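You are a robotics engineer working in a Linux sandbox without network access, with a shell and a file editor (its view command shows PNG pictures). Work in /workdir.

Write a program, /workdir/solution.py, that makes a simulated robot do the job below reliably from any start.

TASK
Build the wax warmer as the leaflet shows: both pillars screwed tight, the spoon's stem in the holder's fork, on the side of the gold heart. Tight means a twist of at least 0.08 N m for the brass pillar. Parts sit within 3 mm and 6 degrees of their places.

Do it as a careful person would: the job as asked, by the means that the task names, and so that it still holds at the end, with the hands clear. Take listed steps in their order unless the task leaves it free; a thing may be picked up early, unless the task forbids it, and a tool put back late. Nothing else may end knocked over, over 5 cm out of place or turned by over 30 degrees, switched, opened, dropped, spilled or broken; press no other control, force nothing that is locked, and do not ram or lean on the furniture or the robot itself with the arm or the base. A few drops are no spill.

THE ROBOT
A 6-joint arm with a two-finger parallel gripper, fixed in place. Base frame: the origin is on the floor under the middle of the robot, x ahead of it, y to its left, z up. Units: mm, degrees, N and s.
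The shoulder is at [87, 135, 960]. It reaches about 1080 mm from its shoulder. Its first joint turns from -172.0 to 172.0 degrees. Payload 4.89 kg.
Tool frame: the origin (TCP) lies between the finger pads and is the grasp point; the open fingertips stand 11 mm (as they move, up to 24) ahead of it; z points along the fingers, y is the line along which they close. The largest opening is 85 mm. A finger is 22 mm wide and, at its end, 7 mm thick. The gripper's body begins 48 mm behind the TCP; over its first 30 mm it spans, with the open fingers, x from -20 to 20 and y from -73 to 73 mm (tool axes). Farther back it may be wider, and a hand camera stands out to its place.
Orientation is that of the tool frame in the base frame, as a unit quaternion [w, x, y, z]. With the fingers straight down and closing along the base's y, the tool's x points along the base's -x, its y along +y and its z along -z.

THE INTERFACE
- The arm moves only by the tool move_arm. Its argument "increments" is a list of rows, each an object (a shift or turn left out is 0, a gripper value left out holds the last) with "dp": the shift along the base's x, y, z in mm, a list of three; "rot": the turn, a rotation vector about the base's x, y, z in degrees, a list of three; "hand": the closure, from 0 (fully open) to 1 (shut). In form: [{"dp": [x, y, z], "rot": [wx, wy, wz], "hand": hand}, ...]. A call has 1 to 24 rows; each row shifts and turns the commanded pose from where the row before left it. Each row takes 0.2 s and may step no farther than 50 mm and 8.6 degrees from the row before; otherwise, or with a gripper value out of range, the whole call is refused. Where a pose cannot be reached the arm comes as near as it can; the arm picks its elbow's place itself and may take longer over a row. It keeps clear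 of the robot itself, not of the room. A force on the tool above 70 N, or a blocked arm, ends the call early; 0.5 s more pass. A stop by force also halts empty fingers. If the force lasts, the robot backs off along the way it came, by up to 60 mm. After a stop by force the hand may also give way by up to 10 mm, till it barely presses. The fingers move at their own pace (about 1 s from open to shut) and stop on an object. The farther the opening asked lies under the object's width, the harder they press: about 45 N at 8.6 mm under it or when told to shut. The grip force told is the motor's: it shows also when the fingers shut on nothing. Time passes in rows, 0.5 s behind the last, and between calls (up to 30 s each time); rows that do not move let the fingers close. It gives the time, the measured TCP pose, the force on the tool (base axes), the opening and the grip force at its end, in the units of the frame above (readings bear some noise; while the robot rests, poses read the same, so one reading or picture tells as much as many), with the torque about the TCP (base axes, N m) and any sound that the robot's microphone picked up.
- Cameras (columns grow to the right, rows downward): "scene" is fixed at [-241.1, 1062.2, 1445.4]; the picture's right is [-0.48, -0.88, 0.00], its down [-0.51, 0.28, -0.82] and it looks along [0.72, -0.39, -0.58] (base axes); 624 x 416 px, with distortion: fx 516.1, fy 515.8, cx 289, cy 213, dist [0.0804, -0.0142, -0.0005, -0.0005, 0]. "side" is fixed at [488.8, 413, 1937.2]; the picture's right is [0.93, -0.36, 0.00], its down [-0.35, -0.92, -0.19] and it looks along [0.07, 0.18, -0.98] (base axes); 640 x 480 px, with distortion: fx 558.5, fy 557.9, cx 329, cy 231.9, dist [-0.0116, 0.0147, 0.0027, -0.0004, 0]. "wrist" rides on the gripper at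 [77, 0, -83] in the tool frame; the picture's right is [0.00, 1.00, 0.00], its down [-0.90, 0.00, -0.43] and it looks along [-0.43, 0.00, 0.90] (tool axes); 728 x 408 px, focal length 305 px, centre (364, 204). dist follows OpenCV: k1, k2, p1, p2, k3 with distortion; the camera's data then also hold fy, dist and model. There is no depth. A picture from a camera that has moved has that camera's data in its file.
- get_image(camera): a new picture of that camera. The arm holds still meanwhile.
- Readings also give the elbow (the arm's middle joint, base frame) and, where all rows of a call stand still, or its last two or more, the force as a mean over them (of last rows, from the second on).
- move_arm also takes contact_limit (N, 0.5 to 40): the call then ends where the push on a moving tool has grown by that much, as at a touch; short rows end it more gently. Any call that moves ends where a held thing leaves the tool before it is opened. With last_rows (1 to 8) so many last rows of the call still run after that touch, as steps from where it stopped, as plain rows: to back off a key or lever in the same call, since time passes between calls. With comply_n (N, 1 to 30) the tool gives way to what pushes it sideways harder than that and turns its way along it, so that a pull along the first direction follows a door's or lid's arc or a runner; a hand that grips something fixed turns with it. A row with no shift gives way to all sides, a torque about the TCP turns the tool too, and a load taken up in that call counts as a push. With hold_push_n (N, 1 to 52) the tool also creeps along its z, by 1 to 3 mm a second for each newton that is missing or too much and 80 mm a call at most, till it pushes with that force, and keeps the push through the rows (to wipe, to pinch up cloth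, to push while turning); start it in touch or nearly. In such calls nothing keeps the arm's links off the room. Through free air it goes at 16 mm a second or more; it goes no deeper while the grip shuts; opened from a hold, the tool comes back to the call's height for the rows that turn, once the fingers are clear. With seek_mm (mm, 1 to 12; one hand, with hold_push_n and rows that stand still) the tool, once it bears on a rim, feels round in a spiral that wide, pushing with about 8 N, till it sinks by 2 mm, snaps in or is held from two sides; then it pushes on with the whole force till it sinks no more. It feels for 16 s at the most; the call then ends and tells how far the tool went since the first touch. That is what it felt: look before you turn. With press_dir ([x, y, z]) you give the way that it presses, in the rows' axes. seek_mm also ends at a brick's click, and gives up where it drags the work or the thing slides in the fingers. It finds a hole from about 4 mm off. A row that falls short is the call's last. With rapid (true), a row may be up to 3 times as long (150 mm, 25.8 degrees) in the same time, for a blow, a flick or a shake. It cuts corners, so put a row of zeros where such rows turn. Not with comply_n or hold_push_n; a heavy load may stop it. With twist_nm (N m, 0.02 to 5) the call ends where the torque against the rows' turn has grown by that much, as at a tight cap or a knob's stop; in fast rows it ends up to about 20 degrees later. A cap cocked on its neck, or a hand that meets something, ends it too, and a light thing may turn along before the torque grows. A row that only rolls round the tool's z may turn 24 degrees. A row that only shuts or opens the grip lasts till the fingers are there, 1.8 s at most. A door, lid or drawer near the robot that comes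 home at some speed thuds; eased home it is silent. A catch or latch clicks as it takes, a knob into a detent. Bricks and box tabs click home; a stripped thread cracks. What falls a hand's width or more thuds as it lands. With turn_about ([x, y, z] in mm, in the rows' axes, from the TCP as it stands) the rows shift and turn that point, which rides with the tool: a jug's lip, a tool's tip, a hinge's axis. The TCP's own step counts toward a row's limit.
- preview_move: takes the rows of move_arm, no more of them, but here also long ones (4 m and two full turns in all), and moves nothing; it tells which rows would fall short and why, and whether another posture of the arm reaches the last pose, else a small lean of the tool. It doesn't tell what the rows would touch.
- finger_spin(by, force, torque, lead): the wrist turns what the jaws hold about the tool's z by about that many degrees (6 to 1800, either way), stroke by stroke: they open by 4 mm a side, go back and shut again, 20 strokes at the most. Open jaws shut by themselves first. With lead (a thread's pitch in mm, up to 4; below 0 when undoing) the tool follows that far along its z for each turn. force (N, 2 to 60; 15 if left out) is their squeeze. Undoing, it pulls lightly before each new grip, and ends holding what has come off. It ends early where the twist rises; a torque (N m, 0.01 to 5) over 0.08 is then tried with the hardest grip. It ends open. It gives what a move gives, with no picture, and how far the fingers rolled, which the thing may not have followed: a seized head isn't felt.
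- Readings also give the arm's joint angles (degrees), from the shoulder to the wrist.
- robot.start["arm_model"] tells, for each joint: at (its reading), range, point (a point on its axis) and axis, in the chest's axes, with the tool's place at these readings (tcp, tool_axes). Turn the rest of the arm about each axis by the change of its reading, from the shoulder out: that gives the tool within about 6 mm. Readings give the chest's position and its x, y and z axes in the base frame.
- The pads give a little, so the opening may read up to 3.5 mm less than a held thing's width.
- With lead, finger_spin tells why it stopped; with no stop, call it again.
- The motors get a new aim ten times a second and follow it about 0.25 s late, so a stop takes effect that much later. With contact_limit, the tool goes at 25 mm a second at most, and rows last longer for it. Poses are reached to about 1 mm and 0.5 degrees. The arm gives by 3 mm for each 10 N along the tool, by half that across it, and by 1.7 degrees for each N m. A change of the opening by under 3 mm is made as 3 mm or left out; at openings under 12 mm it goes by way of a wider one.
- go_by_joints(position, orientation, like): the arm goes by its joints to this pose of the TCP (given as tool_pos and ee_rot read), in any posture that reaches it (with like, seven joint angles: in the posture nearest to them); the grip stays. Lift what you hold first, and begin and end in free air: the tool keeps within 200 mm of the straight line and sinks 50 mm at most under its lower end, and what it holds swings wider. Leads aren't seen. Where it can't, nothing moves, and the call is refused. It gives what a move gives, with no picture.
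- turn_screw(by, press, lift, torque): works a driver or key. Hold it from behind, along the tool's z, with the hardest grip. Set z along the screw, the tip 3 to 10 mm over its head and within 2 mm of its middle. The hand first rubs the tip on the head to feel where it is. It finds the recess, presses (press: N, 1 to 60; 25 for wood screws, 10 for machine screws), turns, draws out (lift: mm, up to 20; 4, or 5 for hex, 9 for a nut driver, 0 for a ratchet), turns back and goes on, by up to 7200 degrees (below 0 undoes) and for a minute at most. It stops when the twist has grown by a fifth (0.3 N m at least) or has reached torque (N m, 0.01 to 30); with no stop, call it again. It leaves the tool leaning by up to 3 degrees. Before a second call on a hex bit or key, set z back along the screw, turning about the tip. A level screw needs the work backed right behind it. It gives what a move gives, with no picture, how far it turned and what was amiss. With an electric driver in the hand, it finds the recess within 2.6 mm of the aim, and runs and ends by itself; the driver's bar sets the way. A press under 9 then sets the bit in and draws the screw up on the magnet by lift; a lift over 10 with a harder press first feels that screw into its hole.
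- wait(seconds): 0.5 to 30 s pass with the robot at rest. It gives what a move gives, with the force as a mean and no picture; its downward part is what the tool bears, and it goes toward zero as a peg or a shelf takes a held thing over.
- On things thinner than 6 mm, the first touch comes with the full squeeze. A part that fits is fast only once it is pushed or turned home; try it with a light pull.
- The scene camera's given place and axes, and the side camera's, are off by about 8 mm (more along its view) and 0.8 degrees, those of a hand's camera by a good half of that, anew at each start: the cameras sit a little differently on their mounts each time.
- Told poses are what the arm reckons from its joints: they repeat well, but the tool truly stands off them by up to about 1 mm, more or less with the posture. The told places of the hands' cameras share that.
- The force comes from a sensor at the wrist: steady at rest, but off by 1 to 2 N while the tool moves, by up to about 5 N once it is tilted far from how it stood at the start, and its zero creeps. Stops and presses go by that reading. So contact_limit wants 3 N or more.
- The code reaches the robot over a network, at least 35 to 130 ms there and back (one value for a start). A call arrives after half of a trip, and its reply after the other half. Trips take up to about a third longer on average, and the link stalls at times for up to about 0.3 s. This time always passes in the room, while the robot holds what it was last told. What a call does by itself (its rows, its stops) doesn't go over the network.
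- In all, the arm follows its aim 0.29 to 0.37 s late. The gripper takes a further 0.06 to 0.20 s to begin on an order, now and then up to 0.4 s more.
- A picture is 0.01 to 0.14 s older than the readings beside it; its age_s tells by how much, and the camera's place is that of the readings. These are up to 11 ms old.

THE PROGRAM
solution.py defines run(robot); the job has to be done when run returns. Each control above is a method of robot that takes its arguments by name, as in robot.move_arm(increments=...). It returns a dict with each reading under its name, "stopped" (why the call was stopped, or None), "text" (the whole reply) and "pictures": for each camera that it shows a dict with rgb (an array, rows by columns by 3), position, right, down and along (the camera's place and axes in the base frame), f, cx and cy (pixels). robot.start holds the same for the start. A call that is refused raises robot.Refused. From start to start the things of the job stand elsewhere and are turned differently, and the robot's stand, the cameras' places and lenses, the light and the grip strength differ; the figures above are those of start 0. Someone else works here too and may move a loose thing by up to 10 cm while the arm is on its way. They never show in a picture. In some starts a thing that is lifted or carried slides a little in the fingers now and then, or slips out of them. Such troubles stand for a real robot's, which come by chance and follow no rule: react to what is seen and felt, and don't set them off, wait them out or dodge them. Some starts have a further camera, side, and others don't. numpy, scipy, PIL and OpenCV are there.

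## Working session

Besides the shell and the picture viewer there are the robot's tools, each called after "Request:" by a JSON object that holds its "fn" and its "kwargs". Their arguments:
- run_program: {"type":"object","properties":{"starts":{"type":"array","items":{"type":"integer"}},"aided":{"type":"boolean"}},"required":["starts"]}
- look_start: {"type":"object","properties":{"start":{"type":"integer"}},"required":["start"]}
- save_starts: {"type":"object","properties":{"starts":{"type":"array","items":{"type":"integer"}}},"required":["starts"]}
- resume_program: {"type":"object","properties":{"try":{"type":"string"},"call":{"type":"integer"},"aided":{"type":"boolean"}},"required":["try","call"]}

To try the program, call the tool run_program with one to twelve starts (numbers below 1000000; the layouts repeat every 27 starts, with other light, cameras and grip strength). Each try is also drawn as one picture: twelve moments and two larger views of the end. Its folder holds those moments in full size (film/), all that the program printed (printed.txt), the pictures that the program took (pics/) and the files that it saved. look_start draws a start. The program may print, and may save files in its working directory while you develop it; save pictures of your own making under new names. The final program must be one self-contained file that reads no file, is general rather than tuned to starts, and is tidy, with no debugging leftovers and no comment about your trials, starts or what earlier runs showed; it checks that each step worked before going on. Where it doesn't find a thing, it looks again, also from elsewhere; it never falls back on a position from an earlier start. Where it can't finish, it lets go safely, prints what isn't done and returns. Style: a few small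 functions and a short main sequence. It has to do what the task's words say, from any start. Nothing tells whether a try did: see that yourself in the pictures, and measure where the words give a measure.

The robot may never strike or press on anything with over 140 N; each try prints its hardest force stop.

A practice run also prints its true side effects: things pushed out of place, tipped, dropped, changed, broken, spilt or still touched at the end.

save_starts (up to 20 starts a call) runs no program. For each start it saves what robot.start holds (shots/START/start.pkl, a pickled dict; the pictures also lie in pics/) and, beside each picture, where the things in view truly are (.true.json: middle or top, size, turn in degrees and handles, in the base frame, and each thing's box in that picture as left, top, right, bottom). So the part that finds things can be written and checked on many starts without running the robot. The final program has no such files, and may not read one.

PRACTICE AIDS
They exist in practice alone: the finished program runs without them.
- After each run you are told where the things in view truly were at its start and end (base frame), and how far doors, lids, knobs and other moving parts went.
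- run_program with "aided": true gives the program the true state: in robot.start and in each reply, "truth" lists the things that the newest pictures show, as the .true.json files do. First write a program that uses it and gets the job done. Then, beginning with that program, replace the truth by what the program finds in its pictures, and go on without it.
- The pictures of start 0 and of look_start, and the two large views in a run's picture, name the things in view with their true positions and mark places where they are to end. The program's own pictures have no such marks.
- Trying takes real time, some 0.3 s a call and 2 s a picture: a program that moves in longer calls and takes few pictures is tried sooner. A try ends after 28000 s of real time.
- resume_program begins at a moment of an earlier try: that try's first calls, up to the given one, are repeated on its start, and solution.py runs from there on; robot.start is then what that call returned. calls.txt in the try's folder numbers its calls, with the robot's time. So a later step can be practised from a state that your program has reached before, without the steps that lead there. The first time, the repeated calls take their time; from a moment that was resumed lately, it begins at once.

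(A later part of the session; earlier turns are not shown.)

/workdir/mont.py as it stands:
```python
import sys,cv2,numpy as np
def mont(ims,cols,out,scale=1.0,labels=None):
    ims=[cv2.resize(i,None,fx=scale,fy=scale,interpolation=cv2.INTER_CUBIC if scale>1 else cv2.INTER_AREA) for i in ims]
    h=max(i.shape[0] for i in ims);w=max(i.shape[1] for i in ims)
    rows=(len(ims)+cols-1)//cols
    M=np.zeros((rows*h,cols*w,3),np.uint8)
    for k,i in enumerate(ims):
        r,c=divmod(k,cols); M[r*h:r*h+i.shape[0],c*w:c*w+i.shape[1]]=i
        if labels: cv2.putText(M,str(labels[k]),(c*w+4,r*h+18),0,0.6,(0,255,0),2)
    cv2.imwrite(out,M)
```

View /workdir/v/scene1.png

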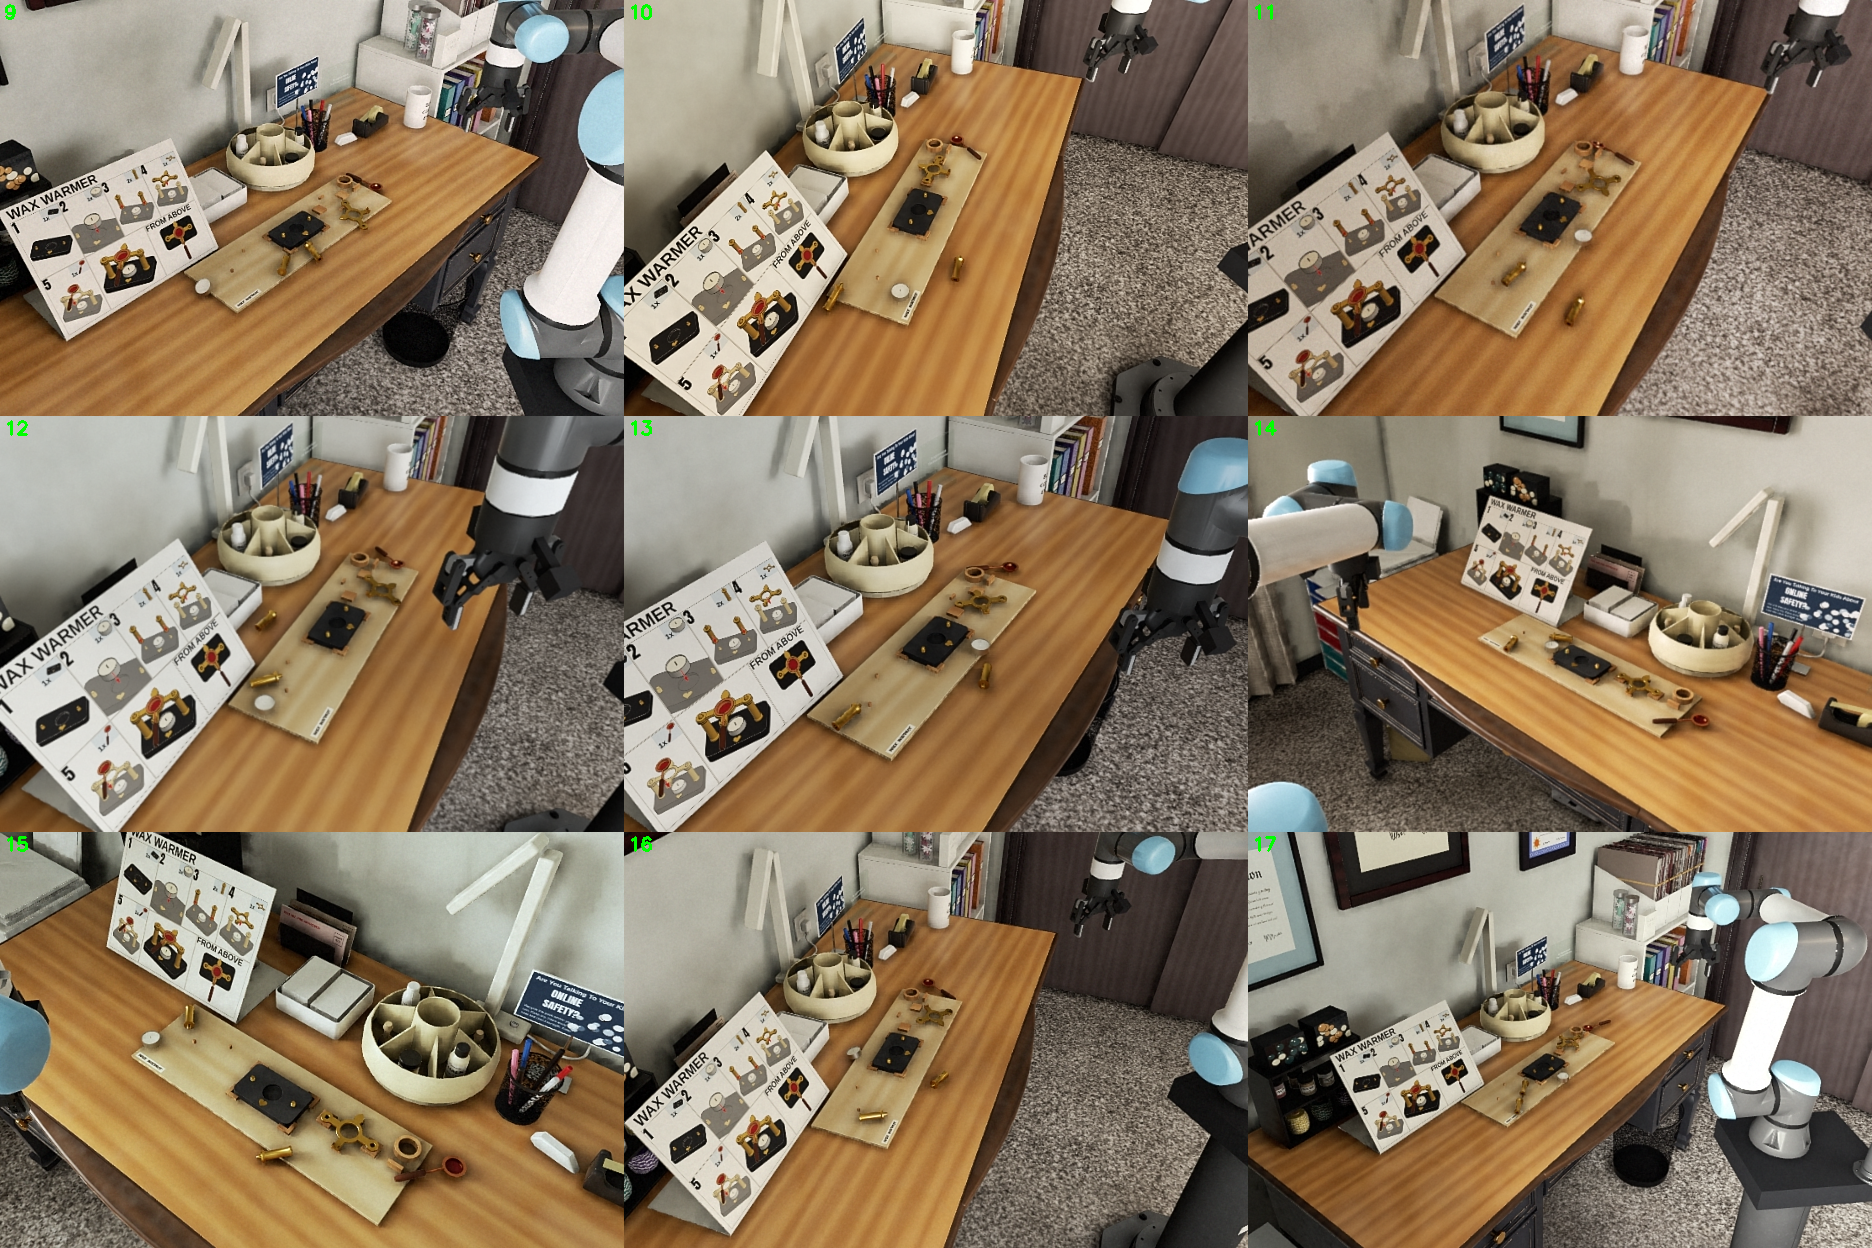

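View /workdir/v/scene2.png

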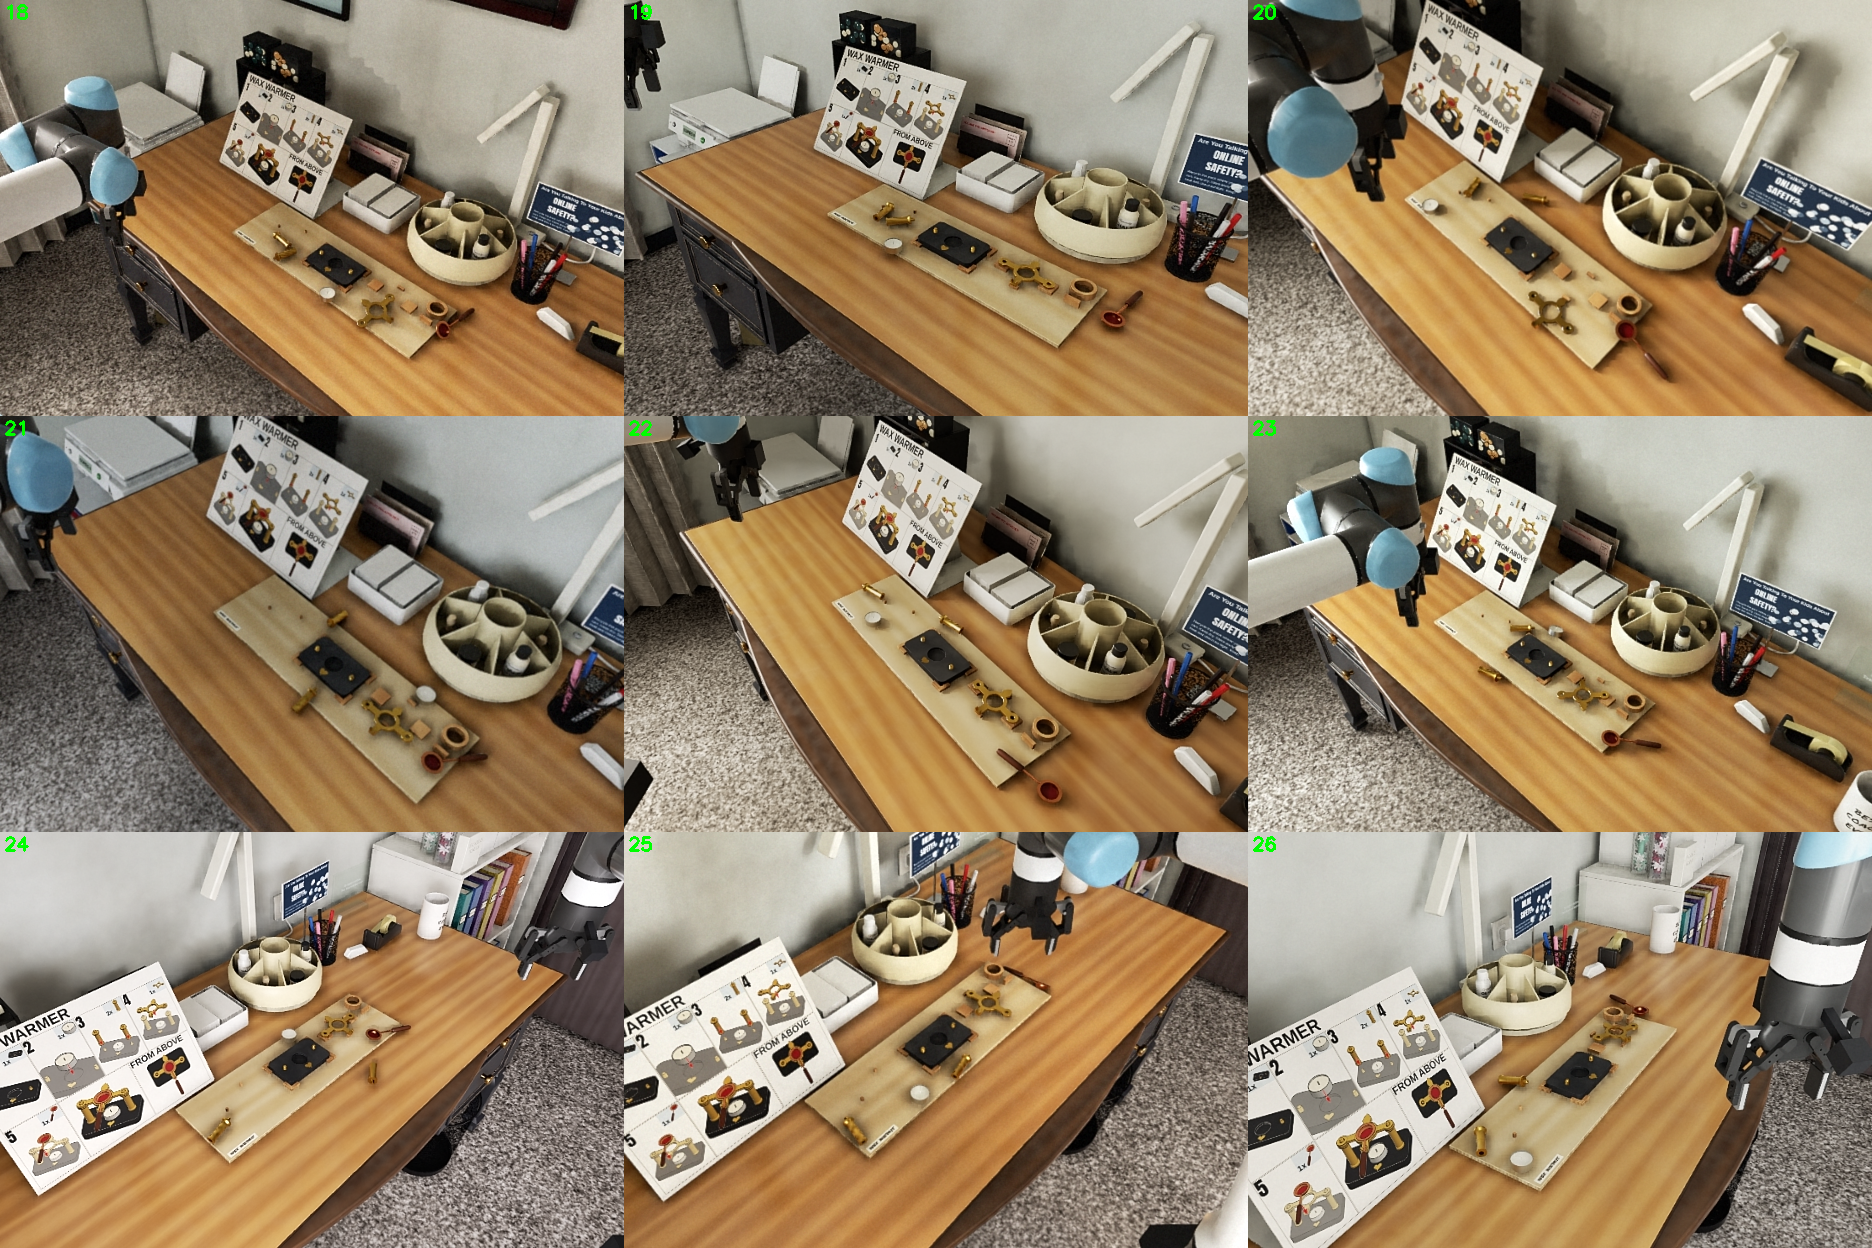

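```bash
cd /workdir; cat > lib_explore.py <<'E'
import numpy as np, pickle, cv2
from scipy.spatial.transform import Rotation as Rot
def quat2R(q): return Rot.from_quat([q[1],q[2],q[3],q[0]]).as_matrix()
def Rz(a): return Rot.from_euler('z',a,degrees=True).as_matrix()
def Ry(a): return Rot.from_euler('y',a,degrees=True).as_matrix()
def Rx(a): return Rot.from_euler('x',a,degrees=True).as_matrix()
DOWN=np.diag([-1.,1,-1])
CAM=np.array([77.,0,-83]); CAM_ALONG=np.array([-0.43,0,0.903])
class Arm:
    def __init__(s,robot):
        s.r=robot; s.last=robot.start; s.p=np.array(s.last['tool_pos']); s.R=quat2R(s.last['ee_rot']); s.n=0
    def upd(s,o,sync=False):
        s.last=o
        if o['stopped'] or sync:
            s.p=np.array(o['tool_pos']); s.R=quat2R(o['ee_rot'])
        if o['stopped']: print('STOP',o['stopped'])
        return o
    def go(s,p,R=None,hand=None,step=45,astep=8,**kw):
        R=s.R if R is None else R
        p=np.array(p,float); d=p-s.p; w=Rot.from_matrix(R@s.R.T).as_rotvec(degrees=True)
        n=int(max(1,np.ceil(np.linalg.norm(d)/step),np.ceil(np.linalg.norm(w)/astep)))
        row={'dp':(d/n).tolist(),'rot':(w/n).tolist()}
        if hand is not None: row['hand']=hand
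        while n>0:
            k=min(n,24); n-=k
            o=s.r.move_arm(increments=[row]*k,**kw)
            if o['stopped']: return s.upd(o)
        s.p=p;s.R=R
        return s.upd(o)
    def pic(s,name,cam='wrist'):
        o=s.r.get_image(camera=cam)
        pickle.dump(o,open(f'{name}.pkl','wb'))
        return o
    def look(s,target,dist,yaw,pitch):
        # pitch: camera's angle from vertical
        R=Rz(yaw)@Ry(25.5-pitch)@DOWN
        c=np.array(target,float)-dist*(R@CAM_ALONG)
        return s.go(c-R@CAM,R)
E
cat lib_explore.py > solution.py; cat >> solution.py <<'E'
def run(robot):
    a=Arm(robot)
    print(robot.start.get('truth'))
    b=np.array([562,619,772.])
    o=a.look(b,330,45,0); print(o['text']); print(o.keys(), o['pictures'].keys()); o=a.pic('top'); print(o['text'],o.get('truth'))
    leaf=b+Rz(-45)@np.array([-290,150,130])
    a.look(leaf,270,45,60); a.pic('leaf')
    a.look(b,330,45,0)
    for nm,t in [('base',b),('holder',[691,514,773]),('spoon',[759,436,773]),('pil',[474,690,769]),('tea',[554,757,767])]:
        a.look(t,150,45,0); a.pic(nm+'0')
        a.look(t,170,45,45); a.pic(nm+'1')
        a.look(t,200,45,10)
E
```

```text
(no output)
```

Request:
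{"fn": "run_program", "kwargs": {"starts": [2], "aided": true}}

```text
start 2: the program ran to its end; ended at 38 s after 30 calls; force stops 0; side effects: none; picture: runs/003_start2/film.png
truly, at the start (base frame, mm): tea light middle [554.0, 757.0, 767.0], turned 128.0 degrees; brass spoon holder middle [691.0, 514.0, 773.0], turned -45.0 degrees; copper melting spoon middle [759.0, 436.0, 773.0], turned -45.0 degrees; brass pillar middle [356.0, 725.0, 769.0], turned 157.0 degrees; brass pillar middle [474.0, 690.0, 769.0], turned -147.0 degrees; iron warmer base middle [562.0, 619.0, 772.0], turned -45.0 degrees
truly, at the end (base frame, mm): tea light middle [554.0, 757.0, 767.0], turned 128.0 degrees; brass spoon holder middle [691.0, 514.0, 773.0], turned -45.0 degrees; copper melting spoon middle [759.0, 436.0, 773.0], turned -45.0 degrees; brass pillar middle [356.0, 725.0, 769.0], turned 157.0 degrees; brass pillar middle [474.0, 690.0, 769.0], turned -147.0 degrees; iron warmer base middle [562.0, 619.0, 772.0], turned -45.0 degrees; wax warmer board middle [562.0, 619.0, 762.0], turned -45.0 degrees; memo block middle [680.0, 890.0, 785.0], turned -45.0 degrees; memo block middle [735.0, 835.0, 780.0], turned -45.0 degrees; note tray middle [707.0, 863.0, 777.0], turned -45.0 degrees; ink dauber middle [806.0, 709.0, 809.0], turned -45.0 degrees; glitter jar middle [829.0, 624.0, 806.0], turned -45.0 degrees; wax warmer leaflet middle [430.0, 1038.0, 883.0], turned -45.0 degrees; paint bottle middle [868.0, 771.0, 828.0], turned -45.0 degrees; tool carousel turntable middle [891.0, 686.0, 800.0], turned to -0.0 degrees (shut 0.0, open 360.0); tool carousel middle [891.0, 686.0, 757.0], turned -45.0 degrees
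truly, parts that move: tool carousel turntable turns from 0 (shut) to 360 (open) degrees: -0 at the start, -0 to -0 on the way, -0 at the end; desk top right drawer slides from 0 (shut) to 330 (open) mm: 0 at the start, 0 to 0 on the way, 0 at the end
', "joints allow a turn about the tool's z of", 'chest position', 'chest axes', 'truth', 'pictures']) dict_keys([])
taken [{'name': 'tea light', 'centre': [554.0, 757.0, 767.0], 'size': [38.0, 38.0, 16.0], 'yaw': 128.0, 'tilt': 0, 'foot_top_z': [759.0, 775.0]}, {'name': 'brass spoon holder', 'centre': [691.0, 514.0, 773.0], 'size': [123.0, 89.0, 12.0], 'yaw': -45.0, 'tilt': 0, 'foot_top_z': [767.0, 779.0]}, {'name': 'copper melting spoon', 'centre': [759.0, 436.0, 773.0], 'size': [42.0, 130.0, 20.0], 'yaw': -45.0, 'tilt': 0, 'foot_top_z': [763.0, 783.0]}, {'name': 'brass pillar', 'centre': [356.0, 725.0, 769.0], 'size': [23.0, 23.0, 65.0], 'yaw': 157.0, 'tilt': 87, 'foot_top_z': [756.0, 783.0]}, {'name': 'brass pillar', 'centre': [474.0, 690.0, 769.0], 'size': [23.0, 23.0, 65.0], 'yaw': -147.0, 'tilt': 87, 'foot_top_z': [756.0, 783.0]}, {'name': 'iron warmer base', 'centre': [562.0, 619.0, 772.0], 'size': [140.0, 85.0, 26.0], 'yaw': -45.0, 'tilt': 0, 'foot_top_z': [759.0, 785.0]}, {'name': 'wax warmer board', 'centre': [562.0, 619.0, 762.0], 'size': [600.0, 190.0, 25.0], 'yaw': -45.0, 'tilt': 0, 'foot_top_z': [750.0, 775.0]}, {'name': 'glitter jar', 'centre': [829.0, 624.0, 806.0], 'size': [42.0, 42.0, 56.0], 'yaw': -45.0, 'tilt': 0, 'foot_top_z': [778.0, 834.0]}, {'name': 'ink dauber', 'centre': [806.0, 709.0, 809.0], 'size': [30.0, 30.0, 62.0], 'yaw': -45.0, 'tilt': 0, 'foot_top_z': [778.0, 840.0]}, {'name': 'memo block', 'centre': [735.0, 835.0, 780.0], 'size': [70.0, 125.0, 52.0], 'yaw': -45.0, 'tilt': 0, 'foot_top_z':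 [754.0, 806.0]}, {'name': 'memo block', 'centre': [680.0, 890.0, 785.0], 'size': [70.0, 125.0, 62.0], 'yaw': -45.0, 'tilt': 0, 'foot_top_z': [754.0, 816.0]}, {'name': 'note tray', 'centre': [707.0, 863.0, 777.0], 'size': [170.0, 150.0, 55.0], 'yaw': -45.0, 'tilt': 0, 'foot_top_z': [750.0, 805.0]}, {'name': 'paint bottle', 'centre': [914.0, 601.0, 828.0], 'size': [35.0, 35.0, 100.0], 'yaw': -45.0, 'tilt': 0, 'foot_top_z': [778.0, 878.0]}, {'name': 'paint bottle', 'centre': [868.0, 771.0, 828.0], 'size': [35.0, 35.0, 100.0], 'yaw': -45.0, 'tilt': 0, 'foot_top_z': [778.0, 878.0]}, {'name': 'tool carousel turntable', 'centre': [891.0, 686.0, 800.0], 'handles': [[801.0, 596.0, 830.0]], 'moves': 'turns', 'axis': [0.0, 0.0, 1.0], 'pivot': [891.0, 686.0, 770.0], 'now': -0.0, 'shut_open': [0.0, 360.0]}, {'name': 'tool carousel', 'centre': [891.0, 686.0, 757.0], 'size': [250.0, 244.0, 14.0], 'yaw': -45.0, 'tilt': 0, 'foot_top_z': [750.0, 764.0]}]
```

```bash
cd /workdir; ls runs/003_start2 runs/003_start2/pics; head -c 1500 runs/003_start2/printed.txt | tail -c 100; sed -n 2,20p runs/003_start2/printed.txt | cut -c1-600; cat runs/003_start2/calls.txt | cut -c1-200 | head -8; python3 -c "
from mont import *
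import pickle
L=lambda n:pickle.load(open(f'runs/003_start2/{n}.pkl','rb'))['pictures']['wrist']['rgb'][...,::-1].copy()
mont([L('leaf')],1,'v/a.png',2.5)
mont([L(n) for n in ['top','base0','base1','holder0','holder1','spoon0']],2,'v/b.png',1.3)
mont([L(n) for n in ['spoon1','pil0','pil1','tea0','tea1']],2,'v/c.png',1.3)
"
```

```text
runs/003_start2:
base0.pkl
base1.pkl
calls.txt
film
film.png
holder0.pkl
holder1.pkl
leaf.pkl
pics
pil0.pkl
pil1.pkl
printed.txt
solution.py
spoon0.pkl
spoon1.pkl
tea0.pkl
tea1.pkl
top.pkl

runs/003_start2/pics:
000_scene.json
000_scene.png
000_side.json
000_side.png
000_wrist.json
000_wrist.png
002_wrist.json
002_wrist.png
005_wrist.json
005_wrist.png
008_wrist.json
008_wrist.png
011_wrist.json
011_wrist.png
014_wrist.json
014_wrist.png
017_wrist.json
017_wrist.png
020_wrist.json
020_wrist.png
023_wrist.json
023_wrist.png
026_wrist.json
026_wrist.png
029_wrist.json
029_wrist.png
032_wrist.json
032_wrist.png
035_wrist.json
035_wrist.png
1.0, 0.0], [0.0, 0.0, 1.0]]
dict_keys(['stopped', 'text', 'time', 'tool_pos', 'ee_rot', 'force', 'wrtime: 2.5
tool_pos: [554.8, 593.1, 1007.0]
ee_rot: [-0.173, -0.317, 0.93, -0.069]
force: [0.2, -0.5, 0.3]
wrist_torque: [0.09, 0.01, -0.01]
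opening: 85.3
finger_force: 0.0
joint angles: [40.2, 65.8, 0.0, 4.0, 48.5, 90.1, 2.5]
elbow: [352.1, 256.1, 1134.1]
out of reach, approached as far as the arm can: row 8 (row 8: joint 3 at its end (1 is at the shoulder); short by 19.0 mm and 3.0 degrees)
joints allow a turn about the tool's z of: [170.0, -170.0]
chest position: [-0.0, -0.1, 960.0]
chest axes: [[1.0, 0.0, 0.0], [0.0, 1.0, 0.0], [0.0, 0.0, 1.0]]
dict_keys(['stopped', 'text', 'time', 'tool_pos', 'ee_rot', 'force', 'wrist_torque', 'opening', 'finger_force', 'joint angles', 'elbow', 'out of reach, approached as far as the arm can', "joints allow a turn about the tool's z of", 'chest position', 'chest axes', 'truth', 'pictures']) dict_keys([])
taken [{'name': 'tea light', 'centre': [554.0, 757.0, 767.0], 'size': [38.0, 38.0, 16.0], 'yaw': 128.0, 'tilt': 0, 'foot_top_z': [759.0, 775.0]}, {'name': 'brass spoon holder', 'centre': [691.0, 514.0, 773.0], 'size': [123.0, 89.0, 12.0], 'yaw': -45.0, 'tilt': 0, 'foot_top_z': [767.0, 779.0]}, {'name': 'copper melting spoon', 'centre': [759.0, 436.0, 773.0], 'size': [42.0, 130.0, 20.0], 'yaw': -45.0, 'tilt': 0, 'foot_top_z': [763.0, 783.0]}, {'name': 'brass pillar', 'centre': [356.0, 725.0, 769.0], 'size': [23.0, 23.0, 65.0], 'yaw': 157.0, 'tilt': 87, 'foot_top_z': [756.0, 783.0]}, {'name': 'b
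1 2.5 s move_arm
2 2.6 s get_image
3 5.1 s move_arm
4 5.2 s get_image
5 8.0 s move_arm
6 9.7 s move_arm
7 9.8 s get_image
8 11.8 s move_arm
```

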